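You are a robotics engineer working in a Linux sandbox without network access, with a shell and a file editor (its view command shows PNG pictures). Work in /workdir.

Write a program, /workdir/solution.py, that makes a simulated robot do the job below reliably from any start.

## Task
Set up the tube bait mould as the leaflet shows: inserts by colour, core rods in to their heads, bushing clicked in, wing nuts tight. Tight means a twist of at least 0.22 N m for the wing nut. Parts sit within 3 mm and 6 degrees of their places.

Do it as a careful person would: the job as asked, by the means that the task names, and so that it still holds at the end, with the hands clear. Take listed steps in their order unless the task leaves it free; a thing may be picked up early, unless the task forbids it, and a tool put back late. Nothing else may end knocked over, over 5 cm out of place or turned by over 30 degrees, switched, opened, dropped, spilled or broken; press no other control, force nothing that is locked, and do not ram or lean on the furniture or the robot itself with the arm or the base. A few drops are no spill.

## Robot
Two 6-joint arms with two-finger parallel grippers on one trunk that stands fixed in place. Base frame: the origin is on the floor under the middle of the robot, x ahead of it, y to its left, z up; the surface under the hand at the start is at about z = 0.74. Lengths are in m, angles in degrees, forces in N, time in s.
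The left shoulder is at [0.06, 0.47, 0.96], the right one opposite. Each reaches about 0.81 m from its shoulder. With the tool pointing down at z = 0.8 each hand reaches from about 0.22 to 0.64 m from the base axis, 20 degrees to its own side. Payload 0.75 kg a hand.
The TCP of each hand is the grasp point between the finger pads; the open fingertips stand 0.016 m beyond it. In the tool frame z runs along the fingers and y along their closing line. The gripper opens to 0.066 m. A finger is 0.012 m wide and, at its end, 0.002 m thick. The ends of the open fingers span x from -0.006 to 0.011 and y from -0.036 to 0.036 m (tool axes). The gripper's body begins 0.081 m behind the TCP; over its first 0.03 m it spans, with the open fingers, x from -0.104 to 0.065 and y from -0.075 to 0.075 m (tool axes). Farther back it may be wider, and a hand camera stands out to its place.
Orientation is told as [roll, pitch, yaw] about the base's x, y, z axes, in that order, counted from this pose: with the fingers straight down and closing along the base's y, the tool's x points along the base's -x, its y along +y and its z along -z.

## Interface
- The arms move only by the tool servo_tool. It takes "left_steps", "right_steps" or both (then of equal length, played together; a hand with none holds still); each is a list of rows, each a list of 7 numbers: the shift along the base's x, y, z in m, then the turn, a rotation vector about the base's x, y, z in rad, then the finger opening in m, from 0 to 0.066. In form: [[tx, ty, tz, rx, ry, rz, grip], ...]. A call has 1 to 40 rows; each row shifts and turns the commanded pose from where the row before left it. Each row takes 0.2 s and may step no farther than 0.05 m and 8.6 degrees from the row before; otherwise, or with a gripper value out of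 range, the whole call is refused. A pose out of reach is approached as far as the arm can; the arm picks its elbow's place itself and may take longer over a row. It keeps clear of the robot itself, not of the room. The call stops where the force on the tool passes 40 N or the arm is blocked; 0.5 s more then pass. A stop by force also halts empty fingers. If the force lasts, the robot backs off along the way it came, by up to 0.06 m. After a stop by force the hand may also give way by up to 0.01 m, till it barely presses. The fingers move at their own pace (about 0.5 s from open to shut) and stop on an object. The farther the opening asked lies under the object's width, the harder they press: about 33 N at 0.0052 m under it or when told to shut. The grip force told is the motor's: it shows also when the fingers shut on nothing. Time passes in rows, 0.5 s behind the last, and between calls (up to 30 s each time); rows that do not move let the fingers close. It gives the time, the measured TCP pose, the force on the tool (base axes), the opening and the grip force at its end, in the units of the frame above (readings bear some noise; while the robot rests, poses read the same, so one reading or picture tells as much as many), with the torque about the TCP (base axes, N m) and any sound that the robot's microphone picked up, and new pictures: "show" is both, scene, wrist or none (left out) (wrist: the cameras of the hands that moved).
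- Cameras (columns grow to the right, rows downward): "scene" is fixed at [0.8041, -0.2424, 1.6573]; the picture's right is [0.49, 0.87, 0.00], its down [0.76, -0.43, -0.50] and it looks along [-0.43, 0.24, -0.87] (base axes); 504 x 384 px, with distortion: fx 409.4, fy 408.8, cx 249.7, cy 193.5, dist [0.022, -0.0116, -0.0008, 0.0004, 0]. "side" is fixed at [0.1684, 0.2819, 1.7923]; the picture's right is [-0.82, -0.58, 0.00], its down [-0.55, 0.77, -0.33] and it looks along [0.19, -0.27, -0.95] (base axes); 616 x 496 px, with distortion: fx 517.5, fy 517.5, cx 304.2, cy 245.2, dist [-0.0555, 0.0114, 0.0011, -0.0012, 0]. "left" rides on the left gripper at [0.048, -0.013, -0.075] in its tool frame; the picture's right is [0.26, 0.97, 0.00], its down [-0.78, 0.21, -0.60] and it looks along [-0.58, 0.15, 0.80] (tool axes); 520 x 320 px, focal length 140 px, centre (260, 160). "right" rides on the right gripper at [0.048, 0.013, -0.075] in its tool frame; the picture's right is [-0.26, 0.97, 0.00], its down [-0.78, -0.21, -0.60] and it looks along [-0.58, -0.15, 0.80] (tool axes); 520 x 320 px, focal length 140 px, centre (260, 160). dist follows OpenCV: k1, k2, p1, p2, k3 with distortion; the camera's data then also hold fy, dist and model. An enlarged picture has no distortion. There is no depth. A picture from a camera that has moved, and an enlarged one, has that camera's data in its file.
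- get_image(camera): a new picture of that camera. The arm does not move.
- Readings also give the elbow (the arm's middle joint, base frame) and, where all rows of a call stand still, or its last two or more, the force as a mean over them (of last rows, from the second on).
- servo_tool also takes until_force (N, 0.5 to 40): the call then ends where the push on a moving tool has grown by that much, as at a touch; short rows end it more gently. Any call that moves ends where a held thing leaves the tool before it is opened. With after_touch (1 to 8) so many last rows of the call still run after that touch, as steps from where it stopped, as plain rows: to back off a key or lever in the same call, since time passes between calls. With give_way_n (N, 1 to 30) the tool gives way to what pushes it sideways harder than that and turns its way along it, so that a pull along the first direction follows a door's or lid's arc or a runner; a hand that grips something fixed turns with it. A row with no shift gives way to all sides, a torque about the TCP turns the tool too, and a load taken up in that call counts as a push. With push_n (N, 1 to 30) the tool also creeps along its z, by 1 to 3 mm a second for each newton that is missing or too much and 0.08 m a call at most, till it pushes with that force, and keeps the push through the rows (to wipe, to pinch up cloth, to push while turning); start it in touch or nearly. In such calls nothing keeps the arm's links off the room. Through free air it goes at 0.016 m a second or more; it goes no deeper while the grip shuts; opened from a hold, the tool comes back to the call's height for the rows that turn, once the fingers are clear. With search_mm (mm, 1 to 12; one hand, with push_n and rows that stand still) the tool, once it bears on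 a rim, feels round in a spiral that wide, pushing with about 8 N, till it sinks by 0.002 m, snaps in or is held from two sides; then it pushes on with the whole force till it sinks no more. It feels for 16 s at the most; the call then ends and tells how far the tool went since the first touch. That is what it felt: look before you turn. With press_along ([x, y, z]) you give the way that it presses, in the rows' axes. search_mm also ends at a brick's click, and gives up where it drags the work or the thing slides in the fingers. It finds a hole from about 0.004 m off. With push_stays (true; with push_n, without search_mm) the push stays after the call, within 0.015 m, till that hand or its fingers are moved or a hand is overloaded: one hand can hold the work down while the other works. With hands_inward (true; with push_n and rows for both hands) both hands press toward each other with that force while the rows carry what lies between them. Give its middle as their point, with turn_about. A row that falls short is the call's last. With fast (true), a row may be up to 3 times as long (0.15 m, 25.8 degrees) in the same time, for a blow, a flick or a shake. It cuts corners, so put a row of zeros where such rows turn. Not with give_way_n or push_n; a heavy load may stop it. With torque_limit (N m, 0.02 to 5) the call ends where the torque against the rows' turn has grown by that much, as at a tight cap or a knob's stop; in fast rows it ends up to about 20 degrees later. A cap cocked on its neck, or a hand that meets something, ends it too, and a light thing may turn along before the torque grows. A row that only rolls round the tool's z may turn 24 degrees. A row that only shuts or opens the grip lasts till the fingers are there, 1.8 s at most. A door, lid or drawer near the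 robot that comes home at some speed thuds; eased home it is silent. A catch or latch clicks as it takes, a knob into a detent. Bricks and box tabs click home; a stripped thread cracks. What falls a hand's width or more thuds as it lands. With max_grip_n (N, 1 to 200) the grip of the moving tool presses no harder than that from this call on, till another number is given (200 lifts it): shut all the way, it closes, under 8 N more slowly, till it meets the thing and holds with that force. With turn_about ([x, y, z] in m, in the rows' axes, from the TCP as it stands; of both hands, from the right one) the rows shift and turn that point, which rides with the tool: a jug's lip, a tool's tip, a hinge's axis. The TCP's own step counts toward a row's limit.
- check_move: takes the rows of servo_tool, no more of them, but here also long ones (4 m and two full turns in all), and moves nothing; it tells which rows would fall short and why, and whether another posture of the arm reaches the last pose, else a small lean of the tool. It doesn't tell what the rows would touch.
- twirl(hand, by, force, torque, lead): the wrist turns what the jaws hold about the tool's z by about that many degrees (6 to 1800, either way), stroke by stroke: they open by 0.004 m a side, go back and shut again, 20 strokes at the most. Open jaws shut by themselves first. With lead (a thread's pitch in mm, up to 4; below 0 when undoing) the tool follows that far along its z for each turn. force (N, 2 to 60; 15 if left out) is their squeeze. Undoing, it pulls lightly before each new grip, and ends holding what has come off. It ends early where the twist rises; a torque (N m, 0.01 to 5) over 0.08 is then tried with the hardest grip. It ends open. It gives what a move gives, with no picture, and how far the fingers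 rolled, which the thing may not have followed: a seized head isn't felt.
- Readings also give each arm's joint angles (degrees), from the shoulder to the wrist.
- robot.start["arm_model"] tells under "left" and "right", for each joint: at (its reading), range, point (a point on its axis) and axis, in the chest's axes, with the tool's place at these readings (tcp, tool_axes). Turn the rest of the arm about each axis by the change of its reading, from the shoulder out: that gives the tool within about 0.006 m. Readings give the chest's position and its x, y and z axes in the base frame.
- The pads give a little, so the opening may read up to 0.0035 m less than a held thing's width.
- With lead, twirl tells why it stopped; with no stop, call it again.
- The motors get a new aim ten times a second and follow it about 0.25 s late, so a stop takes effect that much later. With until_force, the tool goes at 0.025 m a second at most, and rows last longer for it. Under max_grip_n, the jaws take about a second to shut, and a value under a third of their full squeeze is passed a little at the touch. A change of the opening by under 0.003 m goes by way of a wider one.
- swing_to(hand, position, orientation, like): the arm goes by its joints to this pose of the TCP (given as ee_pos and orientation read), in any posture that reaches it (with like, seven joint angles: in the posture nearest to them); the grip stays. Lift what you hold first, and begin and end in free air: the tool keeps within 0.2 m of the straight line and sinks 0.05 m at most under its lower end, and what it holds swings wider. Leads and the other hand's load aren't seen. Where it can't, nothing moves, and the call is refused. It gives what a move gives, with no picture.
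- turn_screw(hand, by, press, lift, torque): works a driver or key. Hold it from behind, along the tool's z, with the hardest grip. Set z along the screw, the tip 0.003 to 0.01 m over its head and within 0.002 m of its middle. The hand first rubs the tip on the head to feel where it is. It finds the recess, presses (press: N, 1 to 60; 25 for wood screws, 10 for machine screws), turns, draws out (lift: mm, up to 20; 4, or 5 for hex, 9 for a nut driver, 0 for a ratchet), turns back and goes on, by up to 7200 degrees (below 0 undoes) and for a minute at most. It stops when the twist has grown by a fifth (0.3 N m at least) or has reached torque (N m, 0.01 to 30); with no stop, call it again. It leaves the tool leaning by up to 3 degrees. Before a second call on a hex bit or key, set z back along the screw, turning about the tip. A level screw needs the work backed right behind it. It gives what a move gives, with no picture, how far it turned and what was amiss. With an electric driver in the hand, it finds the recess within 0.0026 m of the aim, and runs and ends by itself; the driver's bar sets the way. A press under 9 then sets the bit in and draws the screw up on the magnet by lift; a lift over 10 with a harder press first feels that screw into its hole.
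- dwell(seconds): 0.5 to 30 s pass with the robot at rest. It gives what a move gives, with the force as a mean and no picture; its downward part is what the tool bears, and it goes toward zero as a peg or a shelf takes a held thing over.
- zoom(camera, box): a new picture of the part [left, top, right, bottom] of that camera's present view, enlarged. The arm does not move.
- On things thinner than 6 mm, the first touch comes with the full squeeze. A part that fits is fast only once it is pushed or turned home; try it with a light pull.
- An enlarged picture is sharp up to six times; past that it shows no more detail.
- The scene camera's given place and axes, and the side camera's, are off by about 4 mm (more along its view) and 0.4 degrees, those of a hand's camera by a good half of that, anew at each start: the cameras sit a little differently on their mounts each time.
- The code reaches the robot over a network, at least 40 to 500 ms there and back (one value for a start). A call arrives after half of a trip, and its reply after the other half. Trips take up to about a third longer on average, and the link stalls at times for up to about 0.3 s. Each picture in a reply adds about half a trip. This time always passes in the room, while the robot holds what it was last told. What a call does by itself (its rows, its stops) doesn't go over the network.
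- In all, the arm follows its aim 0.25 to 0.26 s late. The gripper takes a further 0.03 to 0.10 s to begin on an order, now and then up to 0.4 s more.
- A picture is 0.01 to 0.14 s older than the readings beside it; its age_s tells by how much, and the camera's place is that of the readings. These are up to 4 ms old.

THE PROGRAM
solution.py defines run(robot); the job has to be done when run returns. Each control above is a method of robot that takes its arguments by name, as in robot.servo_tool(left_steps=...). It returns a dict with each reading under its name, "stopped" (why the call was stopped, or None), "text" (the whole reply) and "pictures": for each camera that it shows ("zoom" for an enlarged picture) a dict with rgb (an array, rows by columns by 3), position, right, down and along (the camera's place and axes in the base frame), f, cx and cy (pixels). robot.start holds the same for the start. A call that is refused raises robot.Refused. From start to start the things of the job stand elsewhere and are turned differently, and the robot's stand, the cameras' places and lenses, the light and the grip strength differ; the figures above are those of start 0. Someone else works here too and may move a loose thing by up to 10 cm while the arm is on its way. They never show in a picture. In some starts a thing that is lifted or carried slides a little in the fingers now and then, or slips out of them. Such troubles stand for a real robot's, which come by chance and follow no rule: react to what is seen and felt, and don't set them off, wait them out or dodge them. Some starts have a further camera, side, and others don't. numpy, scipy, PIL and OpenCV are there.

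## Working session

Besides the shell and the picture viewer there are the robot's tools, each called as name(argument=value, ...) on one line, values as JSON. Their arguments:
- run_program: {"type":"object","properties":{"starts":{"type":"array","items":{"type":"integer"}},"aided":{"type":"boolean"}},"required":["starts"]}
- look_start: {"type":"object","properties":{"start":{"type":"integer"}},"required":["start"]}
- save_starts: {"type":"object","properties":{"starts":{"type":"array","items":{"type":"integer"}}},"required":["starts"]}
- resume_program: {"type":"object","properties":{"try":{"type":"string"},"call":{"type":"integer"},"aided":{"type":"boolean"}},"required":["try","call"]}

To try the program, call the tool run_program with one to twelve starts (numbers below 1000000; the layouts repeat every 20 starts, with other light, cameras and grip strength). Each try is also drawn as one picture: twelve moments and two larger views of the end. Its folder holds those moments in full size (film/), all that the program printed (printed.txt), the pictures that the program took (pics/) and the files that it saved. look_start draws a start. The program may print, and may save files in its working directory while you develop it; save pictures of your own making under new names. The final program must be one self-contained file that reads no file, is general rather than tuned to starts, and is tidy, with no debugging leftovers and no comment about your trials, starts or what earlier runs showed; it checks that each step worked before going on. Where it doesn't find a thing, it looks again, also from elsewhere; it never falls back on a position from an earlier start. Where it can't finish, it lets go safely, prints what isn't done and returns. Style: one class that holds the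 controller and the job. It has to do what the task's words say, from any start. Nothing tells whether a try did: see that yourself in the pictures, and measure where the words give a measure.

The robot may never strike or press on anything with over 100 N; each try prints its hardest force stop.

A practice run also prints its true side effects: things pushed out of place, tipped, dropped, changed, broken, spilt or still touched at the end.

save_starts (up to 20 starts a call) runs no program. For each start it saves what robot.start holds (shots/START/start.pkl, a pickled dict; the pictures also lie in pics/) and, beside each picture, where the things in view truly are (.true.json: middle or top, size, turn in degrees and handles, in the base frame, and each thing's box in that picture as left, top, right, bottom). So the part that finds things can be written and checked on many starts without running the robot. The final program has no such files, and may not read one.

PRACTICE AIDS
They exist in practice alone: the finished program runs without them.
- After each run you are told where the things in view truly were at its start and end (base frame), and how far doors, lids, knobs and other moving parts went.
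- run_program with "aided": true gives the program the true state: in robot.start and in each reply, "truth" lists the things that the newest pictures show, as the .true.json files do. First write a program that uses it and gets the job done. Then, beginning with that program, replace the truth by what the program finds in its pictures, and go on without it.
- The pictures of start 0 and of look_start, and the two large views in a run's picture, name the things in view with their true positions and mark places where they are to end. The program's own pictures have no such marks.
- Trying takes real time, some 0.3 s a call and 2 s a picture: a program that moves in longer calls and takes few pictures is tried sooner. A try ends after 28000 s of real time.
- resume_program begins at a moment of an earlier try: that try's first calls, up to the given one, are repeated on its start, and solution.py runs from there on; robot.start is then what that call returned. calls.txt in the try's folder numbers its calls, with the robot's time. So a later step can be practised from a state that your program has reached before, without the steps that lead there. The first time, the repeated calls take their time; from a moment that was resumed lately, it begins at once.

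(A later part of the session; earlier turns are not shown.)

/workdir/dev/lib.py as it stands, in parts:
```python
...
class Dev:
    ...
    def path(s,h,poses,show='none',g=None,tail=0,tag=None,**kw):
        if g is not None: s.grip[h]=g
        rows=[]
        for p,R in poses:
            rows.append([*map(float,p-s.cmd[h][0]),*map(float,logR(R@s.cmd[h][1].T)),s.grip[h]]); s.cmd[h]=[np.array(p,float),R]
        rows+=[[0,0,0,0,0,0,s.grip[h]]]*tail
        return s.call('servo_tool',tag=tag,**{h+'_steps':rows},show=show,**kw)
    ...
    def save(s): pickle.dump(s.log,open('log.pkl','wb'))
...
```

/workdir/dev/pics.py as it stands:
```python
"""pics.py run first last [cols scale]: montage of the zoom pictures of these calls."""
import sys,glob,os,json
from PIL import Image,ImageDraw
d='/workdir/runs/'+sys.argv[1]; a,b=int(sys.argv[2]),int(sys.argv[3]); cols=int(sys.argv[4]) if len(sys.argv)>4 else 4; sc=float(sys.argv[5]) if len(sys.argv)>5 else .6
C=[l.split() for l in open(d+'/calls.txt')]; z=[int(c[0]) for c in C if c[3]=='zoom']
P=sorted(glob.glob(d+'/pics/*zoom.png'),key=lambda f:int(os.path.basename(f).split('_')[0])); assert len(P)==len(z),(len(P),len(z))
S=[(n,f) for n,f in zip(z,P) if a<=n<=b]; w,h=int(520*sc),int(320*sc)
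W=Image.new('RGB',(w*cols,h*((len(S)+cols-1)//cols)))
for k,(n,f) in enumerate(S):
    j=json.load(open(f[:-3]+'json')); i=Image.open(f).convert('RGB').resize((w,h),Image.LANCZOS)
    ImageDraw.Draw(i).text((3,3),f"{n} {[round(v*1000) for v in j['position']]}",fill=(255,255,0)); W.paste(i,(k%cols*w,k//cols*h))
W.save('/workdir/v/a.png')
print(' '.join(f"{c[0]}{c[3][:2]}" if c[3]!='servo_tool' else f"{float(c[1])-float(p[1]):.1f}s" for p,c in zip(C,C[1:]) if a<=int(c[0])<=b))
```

run_program(starts=[202,200,205,207,210,212,213,215,218,219])

```text
start 202: the program ran to its end; ended at 2151 s after 1141 calls; force stops 0; side effects: none; picture: runs/039_start202/film.png
truly, at the start (base frame, m): guide pin middle [0.44, 0.051, 0.766], turned -26.0 degrees; guide pin middle [0.497, 0.305, 0.766], turned -145.0 degrees; red skirt insert middle [0.465, -0.28, 0.759], turned -90.0 degrees; core rod middle [0.575, -0.19, 0.765], turned -90.0 degrees; gold skirt insert middle [0.399, -0.339, 0.759], turned 98.0 degrees; core rod middle [0.575, -0.228, 0.765], turned -90.0 degrees; green skirt insert middle [0.359, -0.175, 0.759], turned -58.0 degrees; core rod middle [0.575, -0.266, 0.765], turned -90.0 degrees; blue skirt insert middle [0.465, -0.32, 0.759], turned -90.0 degrees; core rod middle [0.575, -0.304, 0.765], turned -90.0 degrees; purple skirt insert middle [0.497, -0.237, 0.759], turned -113.0 degrees; core rod middle [0.575, -0.342, 0.765], turned -90.0 degrees; tube mould lid middle [0.585, 0.29, 0.784], turned -90.0 degrees; clamp washer middle [0.46, 0.225, 0.761], turned -90.0 degrees; clamp washer middle [0.46, 0.275, 0.761], turned -90.0 degrees; sprue bushing middle [0.405, -0.157, 0.762], turned -79.0 degrees
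truly, at the end (base frame, m): guide pin middle [0.49, -0.088, 0.778], turned -13.0 degrees; guide pin middle [0.564, 0.081, 0.778], turned -80.0 degrees; red skirt insert middle [0.501, 0.053, 0.775], turned 89.0 degrees; core rod middle [0.503, 0.053, 0.777], turned -91.0 degrees; gold skirt insert middle [0.501, 0.025, 0.775], turned -91.0 degrees; core rod middle [0.502, 0.025, 0.777], turned -91.0 degrees; green skirt insert middle [0.5, -0.003, 0.775], turned 89.0 degrees; core rod middle [0.502, -0.003, 0.777], turned -91.0 degrees; blue skirt insert middle [0.499, -0.031, 0.775], turned 89.0 degrees; core rod middle [0.501, -0.031, 0.777], turned -91.0 degrees; purple skirt insert middle [0.499, -0.058, 0.775], turned -91.0 degrees; core rod middle [0.5, -0.059, 0.777], turned -91.0 degrees; tube mould lid middle [0.526, -0.004, 0.798], turned -91.0 degrees; clamp washer middle [0.525, -0.089, 0.792], turned 179.0 degrees; clamp washer middle [0.529, 0.081, 0.792], turned -31.0 degrees; sprue bushing middle [0.56, -0.005, 0.79], turned -49.0 degrees
Trying again: the core rod is not where it was.
The wing nut is tight at 0.41 N m.
The wing nut is tight at 0.42 N m.
The mould is set up.

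start 200: the program ran to its end; ended at 2037 s after 1270 calls; force stops 0; side effects: none; picture: runs/039_start200/film.png
truly, at the start (base frame, m): guide pin middle [0.303, -0.042, 0.766], turned -22.0 degrees; guide pin middle [0.489, -0.092, 0.766], turned -31.0 degrees; red skirt insert middle [0.331, -0.245, 0.759], turned -95.0 degrees; core rod middle [0.525, -0.14, 0.765], turned -90.0 degrees; gold skirt insert middle [0.344, -0.3, 0.759], turned -83.0 degrees; core rod middle [0.525, -0.178, 0.765], turned -90.0 degrees; green skirt insert middle [0.43, -0.119, 0.759], turned -153.0 degrees; core rod middle [0.525, -0.216, 0.765], turned -90.0 degrees; blue skirt insert middle [0.415, -0.27, 0.759], turned -90.0 degrees; core rod middle [0.525, -0.254, 0.765], turned -90.0 degrees; purple skirt insert middle [0.407, -0.166, 0.759], turned -25.0 degrees; core rod middle [0.525, -0.292, 0.765], turned -90.0 degrees; tube mould lid middle [0.535, 0.34, 0.784], turned -90.0 degrees; clamp washer middle [0.41, 0.275, 0.761], turned -90.0 degrees; clamp washer middle [0.41, 0.325, 0.761], turned -90.0 degrees; sprue bushing middle [0.385, -0.063, 0.762], turned 37.0 degrees
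truly, at the end (base frame, m): guide pin middle [0.517, 0.133, 0.778], turned 33.0 degrees; guide pin middle [0.444, -0.036, 0.778], turned 54.0 degrees; red skirt insert middle [0.454, 0.106, 0.775], turned -91.0 degrees; core rod middle [0.457, 0.105, 0.777], turned -91.0 degrees; gold skirt insert middle [0.454, 0.077, 0.775], turned -91.0 degrees; core rod middle [0.456, 0.077, 0.777], turned -91.0 degrees; green skirt insert middle [0.454, 0.049, 0.775], turned 89.0 degrees; core rod middle [0.456, 0.049, 0.777], turned -91.0 degrees; blue skirt insert middle [0.453, 0.022, 0.775], turned 89.0 degrees; core rod middle [0.455, 0.021, 0.777], turned -91.0 degrees; purple skirt insert middle [0.453, -0.007, 0.775], turned 89.0 degrees; core rod middle [0.455, -0.007, 0.777], turned -91.0 degrees; tube mould lid middle [0.481, 0.049, 0.798], turned -91.0 degrees; clamp washer middle [0.479, -0.036, 0.792], turned 25.0 degrees; clamp washer middle [0.482, 0.134, 0.792], turned -68.0 degrees; sprue bushing middle [0.515, 0.048, 0.79], turned 67.0 degrees
Trying again: the lid left the fingers.
Trying again: the wing nut has not caught the thread.
Trying again: the wing nut is not on its stud.
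The wing nut is tight at 0.39 N m.
The wing nut is tight at 0.41 N m.
The mould is set up.

start 205: the program ran to its end; ended at 2073 s after 1167 calls; force stops 0; side effects: none; picture: runs/039_start205/film.png
truly, at the start (base frame, m): guide pin middle [0.36, 0.153, 0.766], turned -137.0 degrees; guide pin middle [0.316, 0.206, 0.766], turned 29.0 degrees; red skirt insert middle [0.312, -0.212, 0.759], turned 34.0 degrees; core rod middle [0.525, -0.14, 0.765], turned -90.0 degrees; gold skirt insert middle [0.412, -0.293, 0.759], turned 71.0 degrees; core rod middle [0.525, -0.178, 0.765], turned -90.0 degrees; green skirt insert middle [0.394, -0.137, 0.759], turned -90.0 degrees; core rod middle [0.525, -0.216, 0.765], turned -90.0 degrees; blue skirt insert middle [0.32, -0.274, 0.759], turned 7.0 degrees; core rod middle [0.525, -0.254, 0.765], turned -90.0 degrees; purple skirt insert middle [0.318, -0.165, 0.759], turned -146.0 degrees; core rod middle [0.525, -0.292, 0.765], turned -90.0 degrees; tube mould lid middle [0.535, 0.34, 0.784], turned -90.0 degrees; clamp washer middle [0.41, 0.275, 0.761], turned -90.0 degrees; clamp washer middle [0.41, 0.325, 0.761], turned -90.0 degrees; sprue bushing middle [0.368, 0.005, 0.762], turned 163.0 degrees
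truly, at the end (base frame, m): guide pin middle [0.45, -0.032, 0.778], turned -21.0 degrees; guide pin middle [0.521, 0.137, 0.778], turned 93.0 degrees; red skirt insert middle [0.459, 0.109, 0.775], turned 89.0 degrees; core rod middle [0.461, 0.109, 0.777], turned -90.0 degrees; gold skirt insert middle [0.459, 0.08, 0.775], turned -91.0 degrees; core rod middle [0.461, 0.08, 0.777], turned -91.0 degrees; green skirt insert middle [0.459, 0.053, 0.775], turned 90.0 degrees; core rod middle [0.461, 0.052, 0.777], turned -90.0 degrees; blue skirt insert middle [0.459, 0.025, 0.775], turned 90.0 degrees; core rod middle [0.46, 0.025, 0.777], turned -90.0 degrees; purple skirt insert middle [0.458, -0.003, 0.775], turned -91.0 degrees; core rod middle [0.46, -0.004, 0.777], turned -91.0 degrees; tube mould lid middle [0.486, 0.052, 0.798], turned -91.0 degrees; clamp washer middle [0.486, -0.032, 0.792], turned -20.0 degrees; clamp washer middle [0.487, 0.137, 0.792], turned -81.0 degrees; sprue bushing middle [0.52, 0.052, 0.79], turned -74.0 degrees
The wing nut is tight at 0.45 N m.
The wing nut is tight at 0.46 N m.
The mould is set up.

start 207: the program ran to its end; ended at 2071 s after 1217 calls; force stops 0; side effects: none; picture: runs/039_start207/film.png
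truly, at the start (base frame, m): guide pin middle [0.329, 0.074, 0.766], turned 138.0 degrees; guide pin middle [0.26, 0.347, 0.766], turned 23.0 degrees; red skirt insert middle [0.406, -0.251, 0.759], turned 176.0 degrees; core rod middle [0.475, -0.14, 0.765], turned -90.0 degrees; gold skirt insert middle [0.297, -0.377, 0.748], turned 73.0 degrees; core rod middle [0.475, -0.178, 0.765], turned -90.0 degrees; green skirt insert middle [0.284, -0.157, 0.759], turned -153.0 degrees; core rod middle [0.475, -0.216, 0.765], turned -90.0 degrees; blue skirt insert middle [0.323, -0.288, 0.759], turned -146.0 degrees; core rod middle [0.475, -0.254, 0.765], turned -90.0 degrees; purple skirt insert middle [0.387, -0.198, 0.759], turned -88.0 degrees; core rod middle [0.475, -0.292, 0.765], turned -90.0 degrees; tube mould lid middle [0.485, 0.34, 0.784], turned -90.0 degrees; clamp washer middle [0.36, 0.275, 0.761], turned -90.0 degrees; clamp washer middle [0.36, 0.325, 0.761], turned -90.0 degrees; sprue bushing middle [0.392, -0.097, 0.762], turned -176.0 degrees
truly, at the end (base frame, m): guide pin middle [0.401, -0.034, 0.778], turned 169.0 degrees; guide pin middle [0.47, 0.137, 0.778], turned 79.0 degrees; red skirt insert middle [0.408, 0.107, 0.775], turned 90.0 degrees; core rod middle [0.41, 0.107, 0.777], turned -90.0 degrees; gold skirt insert middle [0.408, 0.079, 0.775], turned -90.0 degrees; core rod middle [0.41, 0.079, 0.777], turned -90.0 degrees; green skirt insert middle [0.408, 0.051, 0.775], turned 90.0 degrees; core rod middle [0.41, 0.051, 0.777], turned -90.0 degrees; blue skirt insert middle [0.408, 0.023, 0.775], turned 90.0 degrees; core rod middle [0.41, 0.023, 0.777], turned -90.0 degrees; purple skirt insert middle [0.408, -0.004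, 0.775], turned 90.0 degrees; core rod middle [0.41, -0.005, 0.777], turned -90.0 degrees; tube mould lid middle [0.436, 0.051, 0.798], turned -90.0 degrees; clamp washer middle [0.435, -0.033, 0.792], turned 35.0 degrees; clamp washer middle [0.434, 0.136, 0.792], turned -98.0 degrees; sprue bushing middle [0.47, 0.051, 0.79], turned -107.0 degrees
The wing nut is tight at 0.47 N m.
The wing nut is tight at 0.40 N m.
The mould is set up.

start 210: the program ran to its end; ended at 1825 s after 1020 calls; force stops 0; side effects: none; picture: runs/039_start210/film.png
truly, at the start (base frame, m): guide pin middle [0.301, -0.007, 0.766], turned 33.0 degrees; guide pin middle [0.525, -0.117, 0.766], turned -19.0 degrees; red skirt insert middle [0.365, -0.28, 0.759], turned -90.0 degrees; core rod middle [0.475, -0.19, 0.765], turned -90.0 degrees; gold skirt insert middle [0.337, -0.418, 0.748], turned 38.0 degrees; core rod middle [0.475, -0.228, 0.765], turned -90.0 degrees; green skirt insert middle [0.302, -0.223, 0.759], turned -82.0 degrees; core rod middle [0.475, -0.266, 0.765], turned -90.0 degrees; blue skirt insert middle [0.281, -0.321, 0.759], turned 10.0 degrees; core rod middle [0.475, -0.304, 0.765], turned -90.0 degrees; purple skirt insert middle [0.3, -0.264, 0.759], turned -134.0 degrees; core rod middle [0.475, -0.342, 0.765], turned -90.0 degrees; tube mould lid middle [0.485, 0.29, 0.784], turned -90.0 degrees; clamp washer middle [0.36, 0.225, 0.761], turned -90.0 degrees; clamp washer middle [0.36, 0.275, 0.761], turned -90.0 degrees; sprue bushing middle [0.336, -0.122, 0.762], turned -172.0 degrees
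truly, at the end (base frame, m): guide pin middle [0.467, 0.085, 0.778], turned 105.0 degrees; guide pin middle [0.396, -0.084, 0.778], turned 11.0 degrees; red skirt insert middle [0.405, 0.056, 0.775], turned 89.0 degrees; core rod middle [0.408, 0.057, 0.777], turned -90.0 degrees; gold skirt insert middle [0.405, 0.029, 0.775], turned -90.0 degrees; core rod middle [0.408, 0.029, 0.777], turned -90.0 degrees; green skirt insert middle [0.405, 0.0, 0.775], turned 90.0 degrees; core rod middle [0.407, 0.001, 0.777], turned -90.0 degrees; blue skirt insert middle [0.405, -0.027, 0.775], turned 89.0 degrees; core rod middle [0.407, -0.027, 0.777], turned -90.0 degrees; purple skirt insert middle [0.405, -0.055, 0.775], turned 89.0 degrees; core rod middle [0.407, -0.055, 0.777], turned -90.0 degrees; tube mould lid middle [0.432, 0.0, 0.798], turned -90.0 degrees; clamp washer middle [0.431, -0.085, 0.792], turned -174.0 degrees; clamp washer middle [0.433, 0.085, 0.792], turned -67.0 degrees; sprue bushing middle [0.466, 0.0, 0.79], turned 43.0 degrees
The wing nut is tight at 0.47 N m.
The wing nut is tight at 0.44 N m.
The mould is set up.

start 212: the program ran to its end; ended at 2240 s after 1264 calls; force stops 0; side effects: none; picture: runs/039_start212/film.png
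truly, at the start (base frame, m): guide pin middle [0.34, 0.207, 0.766], turned 139.0 degrees; guide pin middle [0.576, 0.021, 0.766], turned -74.0 degrees; red skirt insert middle [0.328, -0.252, 0.759], turned 161.0 degrees; core rod middle [0.525, -0.14, 0.765], turned -90.0 degrees; gold skirt insert middle [0.366, -0.348, 0.759], turned -46.0 degrees; core rod middle [0.525, -0.178, 0.765], turned -90.0 degrees; green skirt insert middle [0.415, -0.15, 0.759], turned -90.0 degrees; core rod middle [0.525, -0.216, 0.765], turned -90.0 degrees; blue skirt insert middle [0.383, -0.276, 0.759], turned 33.0 degrees; core rod middle [0.525, -0.254, 0.765], turned -90.0 degrees; purple skirt insert middle [0.316, -0.166, 0.759], turned 144.0 degrees; core rod middle [0.525, -0.292, 0.765], turned -90.0 degrees; tube mould lid middle [0.535, 0.34, 0.784], turned -90.0 degrees; clamp washer middle [0.41, 0.275, 0.761], turned -90.0 degrees; clamp washer middle [0.41, 0.325, 0.761], turned -90.0 degrees; sprue bushing middle [0.336, -0.023, 0.762], turned -27.0 degrees
truly, at the end (base frame, m): guide pin middle [0.519, 0.134, 0.778], turned -158.0 degrees; guide pin middle [0.449, -0.036, 0.778], turned -58.0 degrees; red skirt insert middle [0.457, 0.105, 0.775], turned -91.0 degrees; core rod middle [0.459, 0.105, 0.777], turned -91.0 degrees; gold skirt insert middle [0.457, 0.077, 0.775], turned -90.0 degrees; core rod middle [0.459, 0.077, 0.777], turned -90.0 degrees; green skirt insert middle [0.457, 0.049, 0.775], turned -90.0 degrees; core rod middle [0.459, 0.049, 0.777], turned -90.0 degrees; blue skirt insert middle [0.457, 0.021, 0.775], turned 90.0 degrees; core rod middle [0.459, 0.021, 0.777], turned -90.0 degrees; purple skirt insert middle [0.457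, -0.007, 0.775], turned -90.0 degrees; core rod middle [0.459, -0.007, 0.777], turned -90.0 degrees; tube mould lid middle [0.484, 0.049, 0.798], turned -90.0 degrees; clamp washer middle [0.484, -0.035, 0.792], turned -1.0 degrees; clamp washer middle [0.484, 0.135, 0.792], turned -96.0 degrees; sprue bushing middle [0.518, 0.049, 0.79], turned 62.0 degrees
The wing nut is tight at 0.54 N m.
The wing nut is tight at 0.40 N m.
The mould is set up.

start 213: the program ran to its end; ended at 2064 s after 1081 calls; force stops 0; side effects: none; picture: runs/039_start213/film.png
truly, at the start (base frame, m): guide pin middle [0.433, 0.139, 0.766], turned -43.0 degrees; guide pin middle [0.545, -0.092, 0.766], turned 65.0 degrees; red skirt insert middle [0.365, -0.28, 0.759], turned -90.0 degrees; core rod middle [0.476, -0.19, 0.765], turned -90.0 degrees; gold skirt insert middle [0.328, -0.443, 0.748], turned 109.0 degrees; core rod middle [0.476, -0.228, 0.765], turned -90.0 degrees; green skirt insert middle [0.304, -0.184, 0.759], turned 2.0 degrees; core rod middle [0.476, -0.266, 0.765], turned -90.0 degrees; blue skirt insert middle [0.291, -0.389, 0.759], turned -163.0 degrees; core rod middle [0.476, -0.304, 0.765], turned -90.0 degrees; purple skirt insert middle [0.292, -0.257, 0.759], turned 123.0 degrees; core rod middle [0.476, -0.342, 0.765], turned -90.0 degrees; tube mould lid middle [0.485, 0.29, 0.784], turned -90.0 degrees; clamp washer middle [0.36, 0.225, 0.761], turned -90.0 degrees; clamp washer middle [0.36, 0.275, 0.761], turned -90.0 degrees; sprue bushing middle [0.394, -0.136, 0.762], turned 156.0 degrees
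truly, at the end (base frame, m): guide pin middle [0.468, 0.086, 0.778], turned -43.0 degrees; guide pin middle [0.4, -0.085, 0.778], turned 125.0 degrees; red skirt insert middle [0.406, 0.056, 0.775], turned 91.0 degrees; core rod middle [0.408, 0.056, 0.777], turned -89.0 degrees; gold skirt insert middle [0.407, 0.028, 0.775], turned -89.0 degrees; core rod middle [0.408, 0.028, 0.777], turned -89.0 degrees; green skirt insert middle [0.407, 0.0, 0.775], turned 91.0 degrees; core rod middle [0.409, 0.0, 0.777], turned -89.0 degrees; blue skirt insert middle [0.408, -0.028, 0.775], turned -89.0 degrees; core rod middle [0.409, -0.028, 0.777], turned -89.0 degrees; purple skirt insert middle [0.408, -0.056, 0.775], turned 91.0 degrees; core rod middle [0.409, -0.056, 0.777], turned -89.0 degrees; tube mould lid middle [0.433, 0.001, 0.798], turned -89.0 degrees; clamp washer middle [0.435, -0.084, 0.792], turned 144.0 degrees; clamp washer middle [0.432, 0.085, 0.792], turned -97.0 degrees; sprue bushing middle [0.467, 0.001, 0.79], turned 18.0 degrees
Trying again: the bushing does not go in.
The wing nut is tight at 0.41 N m.
The wing nut is tight at 0.41 N m.
The mould is set up.

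start 215: the program ran to its end; ended at 1795 s after 1048 calls; force stops 0; side effects: none; picture: runs/039_start215/film.png
truly, at the start (base frame, m): guide pin middle [0.513, -0.009, 0.766], turned -31.0 degrees; guide pin middle [0.288, 0.197, 0.766], turned 121.0 degrees; red skirt insert middle [0.365, -0.28, 0.759], turned -90.0 degrees; core rod middle [0.475, -0.19, 0.765], turned -90.0 degrees; gold skirt insert middle [0.356, -0.415, 0.752], turned -111.0 degrees; core rod middle [0.475, -0.228, 0.765], turned -90.0 degrees; green skirt insert middle [0.337, -0.204, 0.759], turned 72.0 degrees; core rod middle [0.475, -0.266, 0.765], turned -90.0 degrees; blue skirt insert middle [0.292, -0.322, 0.759], turned -29.0 degrees; core rod middle [0.475, -0.304, 0.765], turned -90.0 degrees; purple skirt insert middle [0.27, -0.239, 0.759], turned 39.0 degrees; core rod middle [0.475, -0.342, 0.765], turned -90.0 degrees; tube mould lid middle [0.485, 0.29, 0.784], turned -90.0 degrees; clamp washer middle [0.36, 0.225, 0.761], turned -90.0 degrees; clamp washer middle [0.36, 0.275, 0.761], turned -90.0 degrees; sprue bushing middle [0.399, -0.134, 0.762], turned 115.0 degrees
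truly, at the end (base frame, m): guide pin middle [0.396, -0.086, 0.778], turned 48.0 degrees; guide pin middle [0.467, 0.084, 0.778], turned -102.0 degrees; red skirt insert middle [0.405, 0.055, 0.775], turned 90.0 degrees; core rod middle [0.407, 0.055, 0.777], turned -90.0 degrees; gold skirt insert middle [0.405, 0.028, 0.775], turned 90.0 degrees; core rod middle [0.407, 0.027, 0.777], turned -90.0 degrees; green skirt insert middle [0.404, -0.001, 0.775], turned -90.0 degrees; core rod middle [0.407, -0.001, 0.777], turned -90.0 degrees; blue skirt insert middle [0.405, -0.029, 0.775], turned 90.0 degrees; core rod middle [0.406, -0.029, 0.777], turned -90.0 degrees; purple skirt insert middle [0.404, -0.057, 0.775], turned -90.0 degrees; core rod middle [0.406, -0.057, 0.777], turned -90.0 degrees; tube mould lid middle [0.431, -0.001, 0.798], turned -90.0 degrees; clamp washer middle [0.431, -0.086, 0.792], turned -41.0 degrees; clamp washer middle [0.432, 0.084, 0.792], turned 24.0 degrees; sprue bushing middle [0.465, -0.001, 0.79], turned -164.0 degrees
The wing nut is tight at 0.44 N m.
The wing nut is tight at 0.46 N m.
The mould is set up.

start 218: the program ran to its end; ended at 1722 s after 1058 calls; force stops 0; side effects: none; picture: runs/039_start218/film.png
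truly, at the start (base frame, m): guide pin middle [0.398, 0.344, 0.766], turned -94.0 degrees; guide pin middle [0.264, 0.131, 0.766], turned 141.0 degrees; red skirt insert middle [0.348, -0.236, 0.759], turned 64.0 degrees; core rod middle [0.475, -0.14, 0.765], turned -90.0 degrees; gold skirt insert middle [0.323, -0.314, 0.759], turned 119.0 degrees; core rod middle [0.475, -0.178, 0.765], turned -90.0 degrees; green skirt insert middle [0.284, -0.117, 0.759], turned 151.0 degrees; core rod middle [0.475, -0.216, 0.765], turned -90.0 degrees; blue skirt insert middle [0.303, -0.255, 0.759], turned 80.0 degrees; core rod middle [0.475, -0.254, 0.765], turned -90.0 degrees; purple skirt insert middle [0.394, -0.196, 0.759], turned -110.0 degrees; core rod middle [0.475, -0.292, 0.765], turned -90.0 degrees; tube mould lid middle [0.485, 0.34, 0.784], turned -90.0 degrees; clamp washer middle [0.36, 0.275, 0.761], turned -90.0 degrees; clamp washer middle [0.36, 0.325, 0.761], turned -90.0 degrees; sprue bushing middle [0.299, -0.044, 0.762], turned -139.0 degrees
truly, at the end (base frame, m): guide pin middle [0.469, 0.135, 0.778], turned -99.0 degrees; guide pin middle [0.397, -0.034, 0.778], turned -141.0 degrees; red skirt insert middle [0.407, 0.106, 0.775], turned -91.0 degrees; core rod middle [0.408, 0.106, 0.777], turned -91.0 degrees; gold skirt insert middle [0.406, 0.079, 0.775], turned 90.0 degrees; core rod middle [0.408, 0.078, 0.777], turned -90.0 degrees; green skirt insert middle [0.406, 0.051, 0.775], turned -90.0 degrees; core rod middle [0.408, 0.051, 0.777], turned -90.0 degrees; blue skirt insert middle [0.406, 0.023, 0.775], turned -90.0 degrees; core rod middle [0.408, 0.023, 0.777], turned -90.0 degrees; purple skirt insert middle [0.405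, -0.005, 0.775], turned -91.0 degrees; core rod middle [0.407, -0.006, 0.777], turned -91.0 degrees; tube mould lid middle [0.432, 0.05, 0.798], turned -91.0 degrees; clamp washer middle [0.432, -0.034, 0.792], turned -21.0 degrees; clamp washer middle [0.433, 0.135, 0.792], turned -102.0 degrees; sprue bushing middle [0.466, 0.05, 0.79], turned -28.0 degrees
The wing nut is tight at 0.43 N m.
The wing nut is tight at 0.46 N m.
The mould is set up.

start 219: the program ran to its end; ended at 1779 s after 1062 calls; force stops 0; side effects: none; picture: runs/039_start219/film.png
truly, at the start (base frame, m): guide pin middle [0.561, 0.302, 0.766], turned 92.0 degrees; guide pin middle [0.541, -0.053, 0.766], turned 75.0 degrees; red skirt insert middle [0.343, -0.284, 0.759], turned 10.0 degrees; core rod middle [0.475, -0.19, 0.765], turned -90.0 degrees; gold skirt insert middle [0.38, -0.393, 0.759], turned -91.0 degrees; core rod middle [0.475, -0.228, 0.765], turned -90.0 degrees; green skirt insert middle [0.313, -0.177, 0.759], turned -48.0 degrees; core rod middle [0.475, -0.266, 0.765], turned -90.0 degrees; blue skirt insert middle [0.293, -0.31, 0.759], turned -62.0 degrees; core rod middle [0.475, -0.304, 0.765], turned -90.0 degrees; purple skirt insert middle [0.401, -0.209, 0.759], turned -12.0 degrees; core rod middle [0.475, -0.342, 0.765], turned -90.0 degrees; tube mould lid middle [0.485, 0.29, 0.784], turned -90.0 degrees; clamp washer middle [0.36, 0.225, 0.761], turned -90.0 degrees; clamp washer middle [0.36, 0.275, 0.761], turned -90.0 degrees; sprue bushing middle [0.294, -0.128, 0.762], turned 128.0 degrees
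truly, at the end (base frame, m): guide pin middle [0.468, 0.086, 0.778], turned 56.0 degrees; guide pin middle [0.397, -0.083, 0.778], turned 123.0 degrees; red skirt insert middle [0.407, 0.058, 0.775], turned -91.0 degrees; core rod middle [0.408, 0.058, 0.777], turned -90.0 degrees; gold skirt insert middle [0.406, 0.03, 0.775], turned 90.0 degrees; core rod middle [0.408, 0.03, 0.777], turned -90.0 degrees; green skirt insert middle [0.406, 0.002, 0.775], turned 90.0 degrees; core rod middle [0.408, 0.002, 0.777], turned -90.0 degrees; blue skirt insert middle [0.406, -0.026, 0.775], turned -91.0 degrees; core rod middle [0.408, -0.026, 0.777], turned -90.0 degrees; purple skirt insert middle [0.406, -0.054, 0.775], turned -90.0 degrees; core rod middle [0.407, -0.054, 0.777], turned -90.0 degrees; tube mould lid middle [0.433, 0.001, 0.798], turned -90.0 degrees; clamp washer middle [0.432, -0.083, 0.792], turned 172.0 degrees; clamp washer middle [0.434, 0.087, 0.792], turned -91.0 degrees; sprue bushing middle [0.467, 0.001, 0.79], turned -134.0 degrees
The wing nut is tight at 0.39 N m.
The wing nut is tight at 0.44 N m.
The mould is set up.
```

```bash
cd /workdir; ls runs/039_start200/film; python - <<'E'
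import glob,os
from PIL import Image,ImageDraw
S=[200,202,205,207,210,212,213,215,218,219]
W=Image.new('RGB',(5*380,2*380))
for k,s in enumerate(S):
    f=sorted(glob.glob(f'runs/039_start{s}/film/*'))
    i=Image.open(f'runs/039_start{s}/film.png').convert('RGB')
    g=[x for x in f if 'end' not in os.path.basename(x)][-1]
    i=Image.open(g).convert('RGB'); w,h=i.size
    i=i.crop((w//2-h*0.3,h*0.2,w//2+h*0.3,h*0.8)).resize((380,380),Image.LANCZOS); ImageDraw.Draw(i).text((4,4),f'{s} {os.path.basename(g)}',fill=(255,255,0))
    W.paste(i,(k%5*380,k//5*380))
W.save('v/a.png')
E
```

```text
00_0s.png
01_64s.png
02_119s.png
03_201s.png
04_321s.png
05_495s.png
06_703s.png
07_924s.png
08_1141s.png
09_1405s.png
10_1730s.png
11_2037s.png
```

View /workdir/v/a.png

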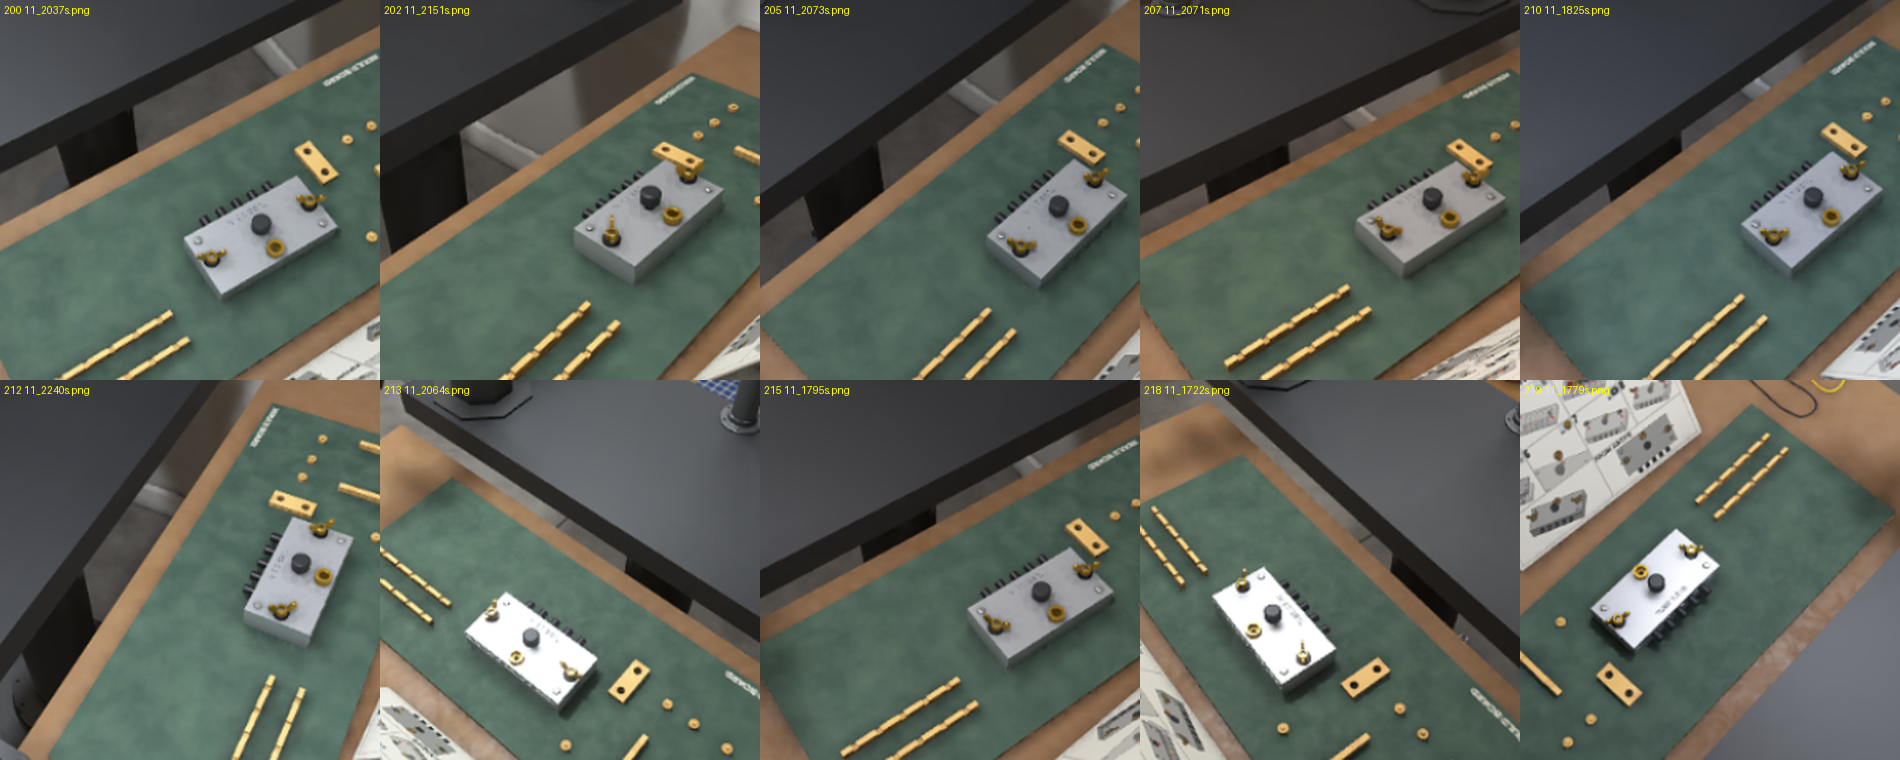

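```bash
cd /workdir; awk '$2>1050 && $2<1054' runs/039_start200/calls.txt | head -1; awk '$2>1600 && $2<1606' runs/039_start200/calls.txt | head -1; python dev/pics.py 039_start200 715 990 10 0.3 | cut -c1-100
```

```text
690 1050.4 s servo_tool
1074 1605.4 s servo_tool
0.9s 716zo 717zo 1.1s 0.8s 0.7s 1.2s 1.2s 1.2s 1.7s 1.4s 1.8s 5.0s 728zo 729zo 5.7s 731zo 732zo 4.7s
```

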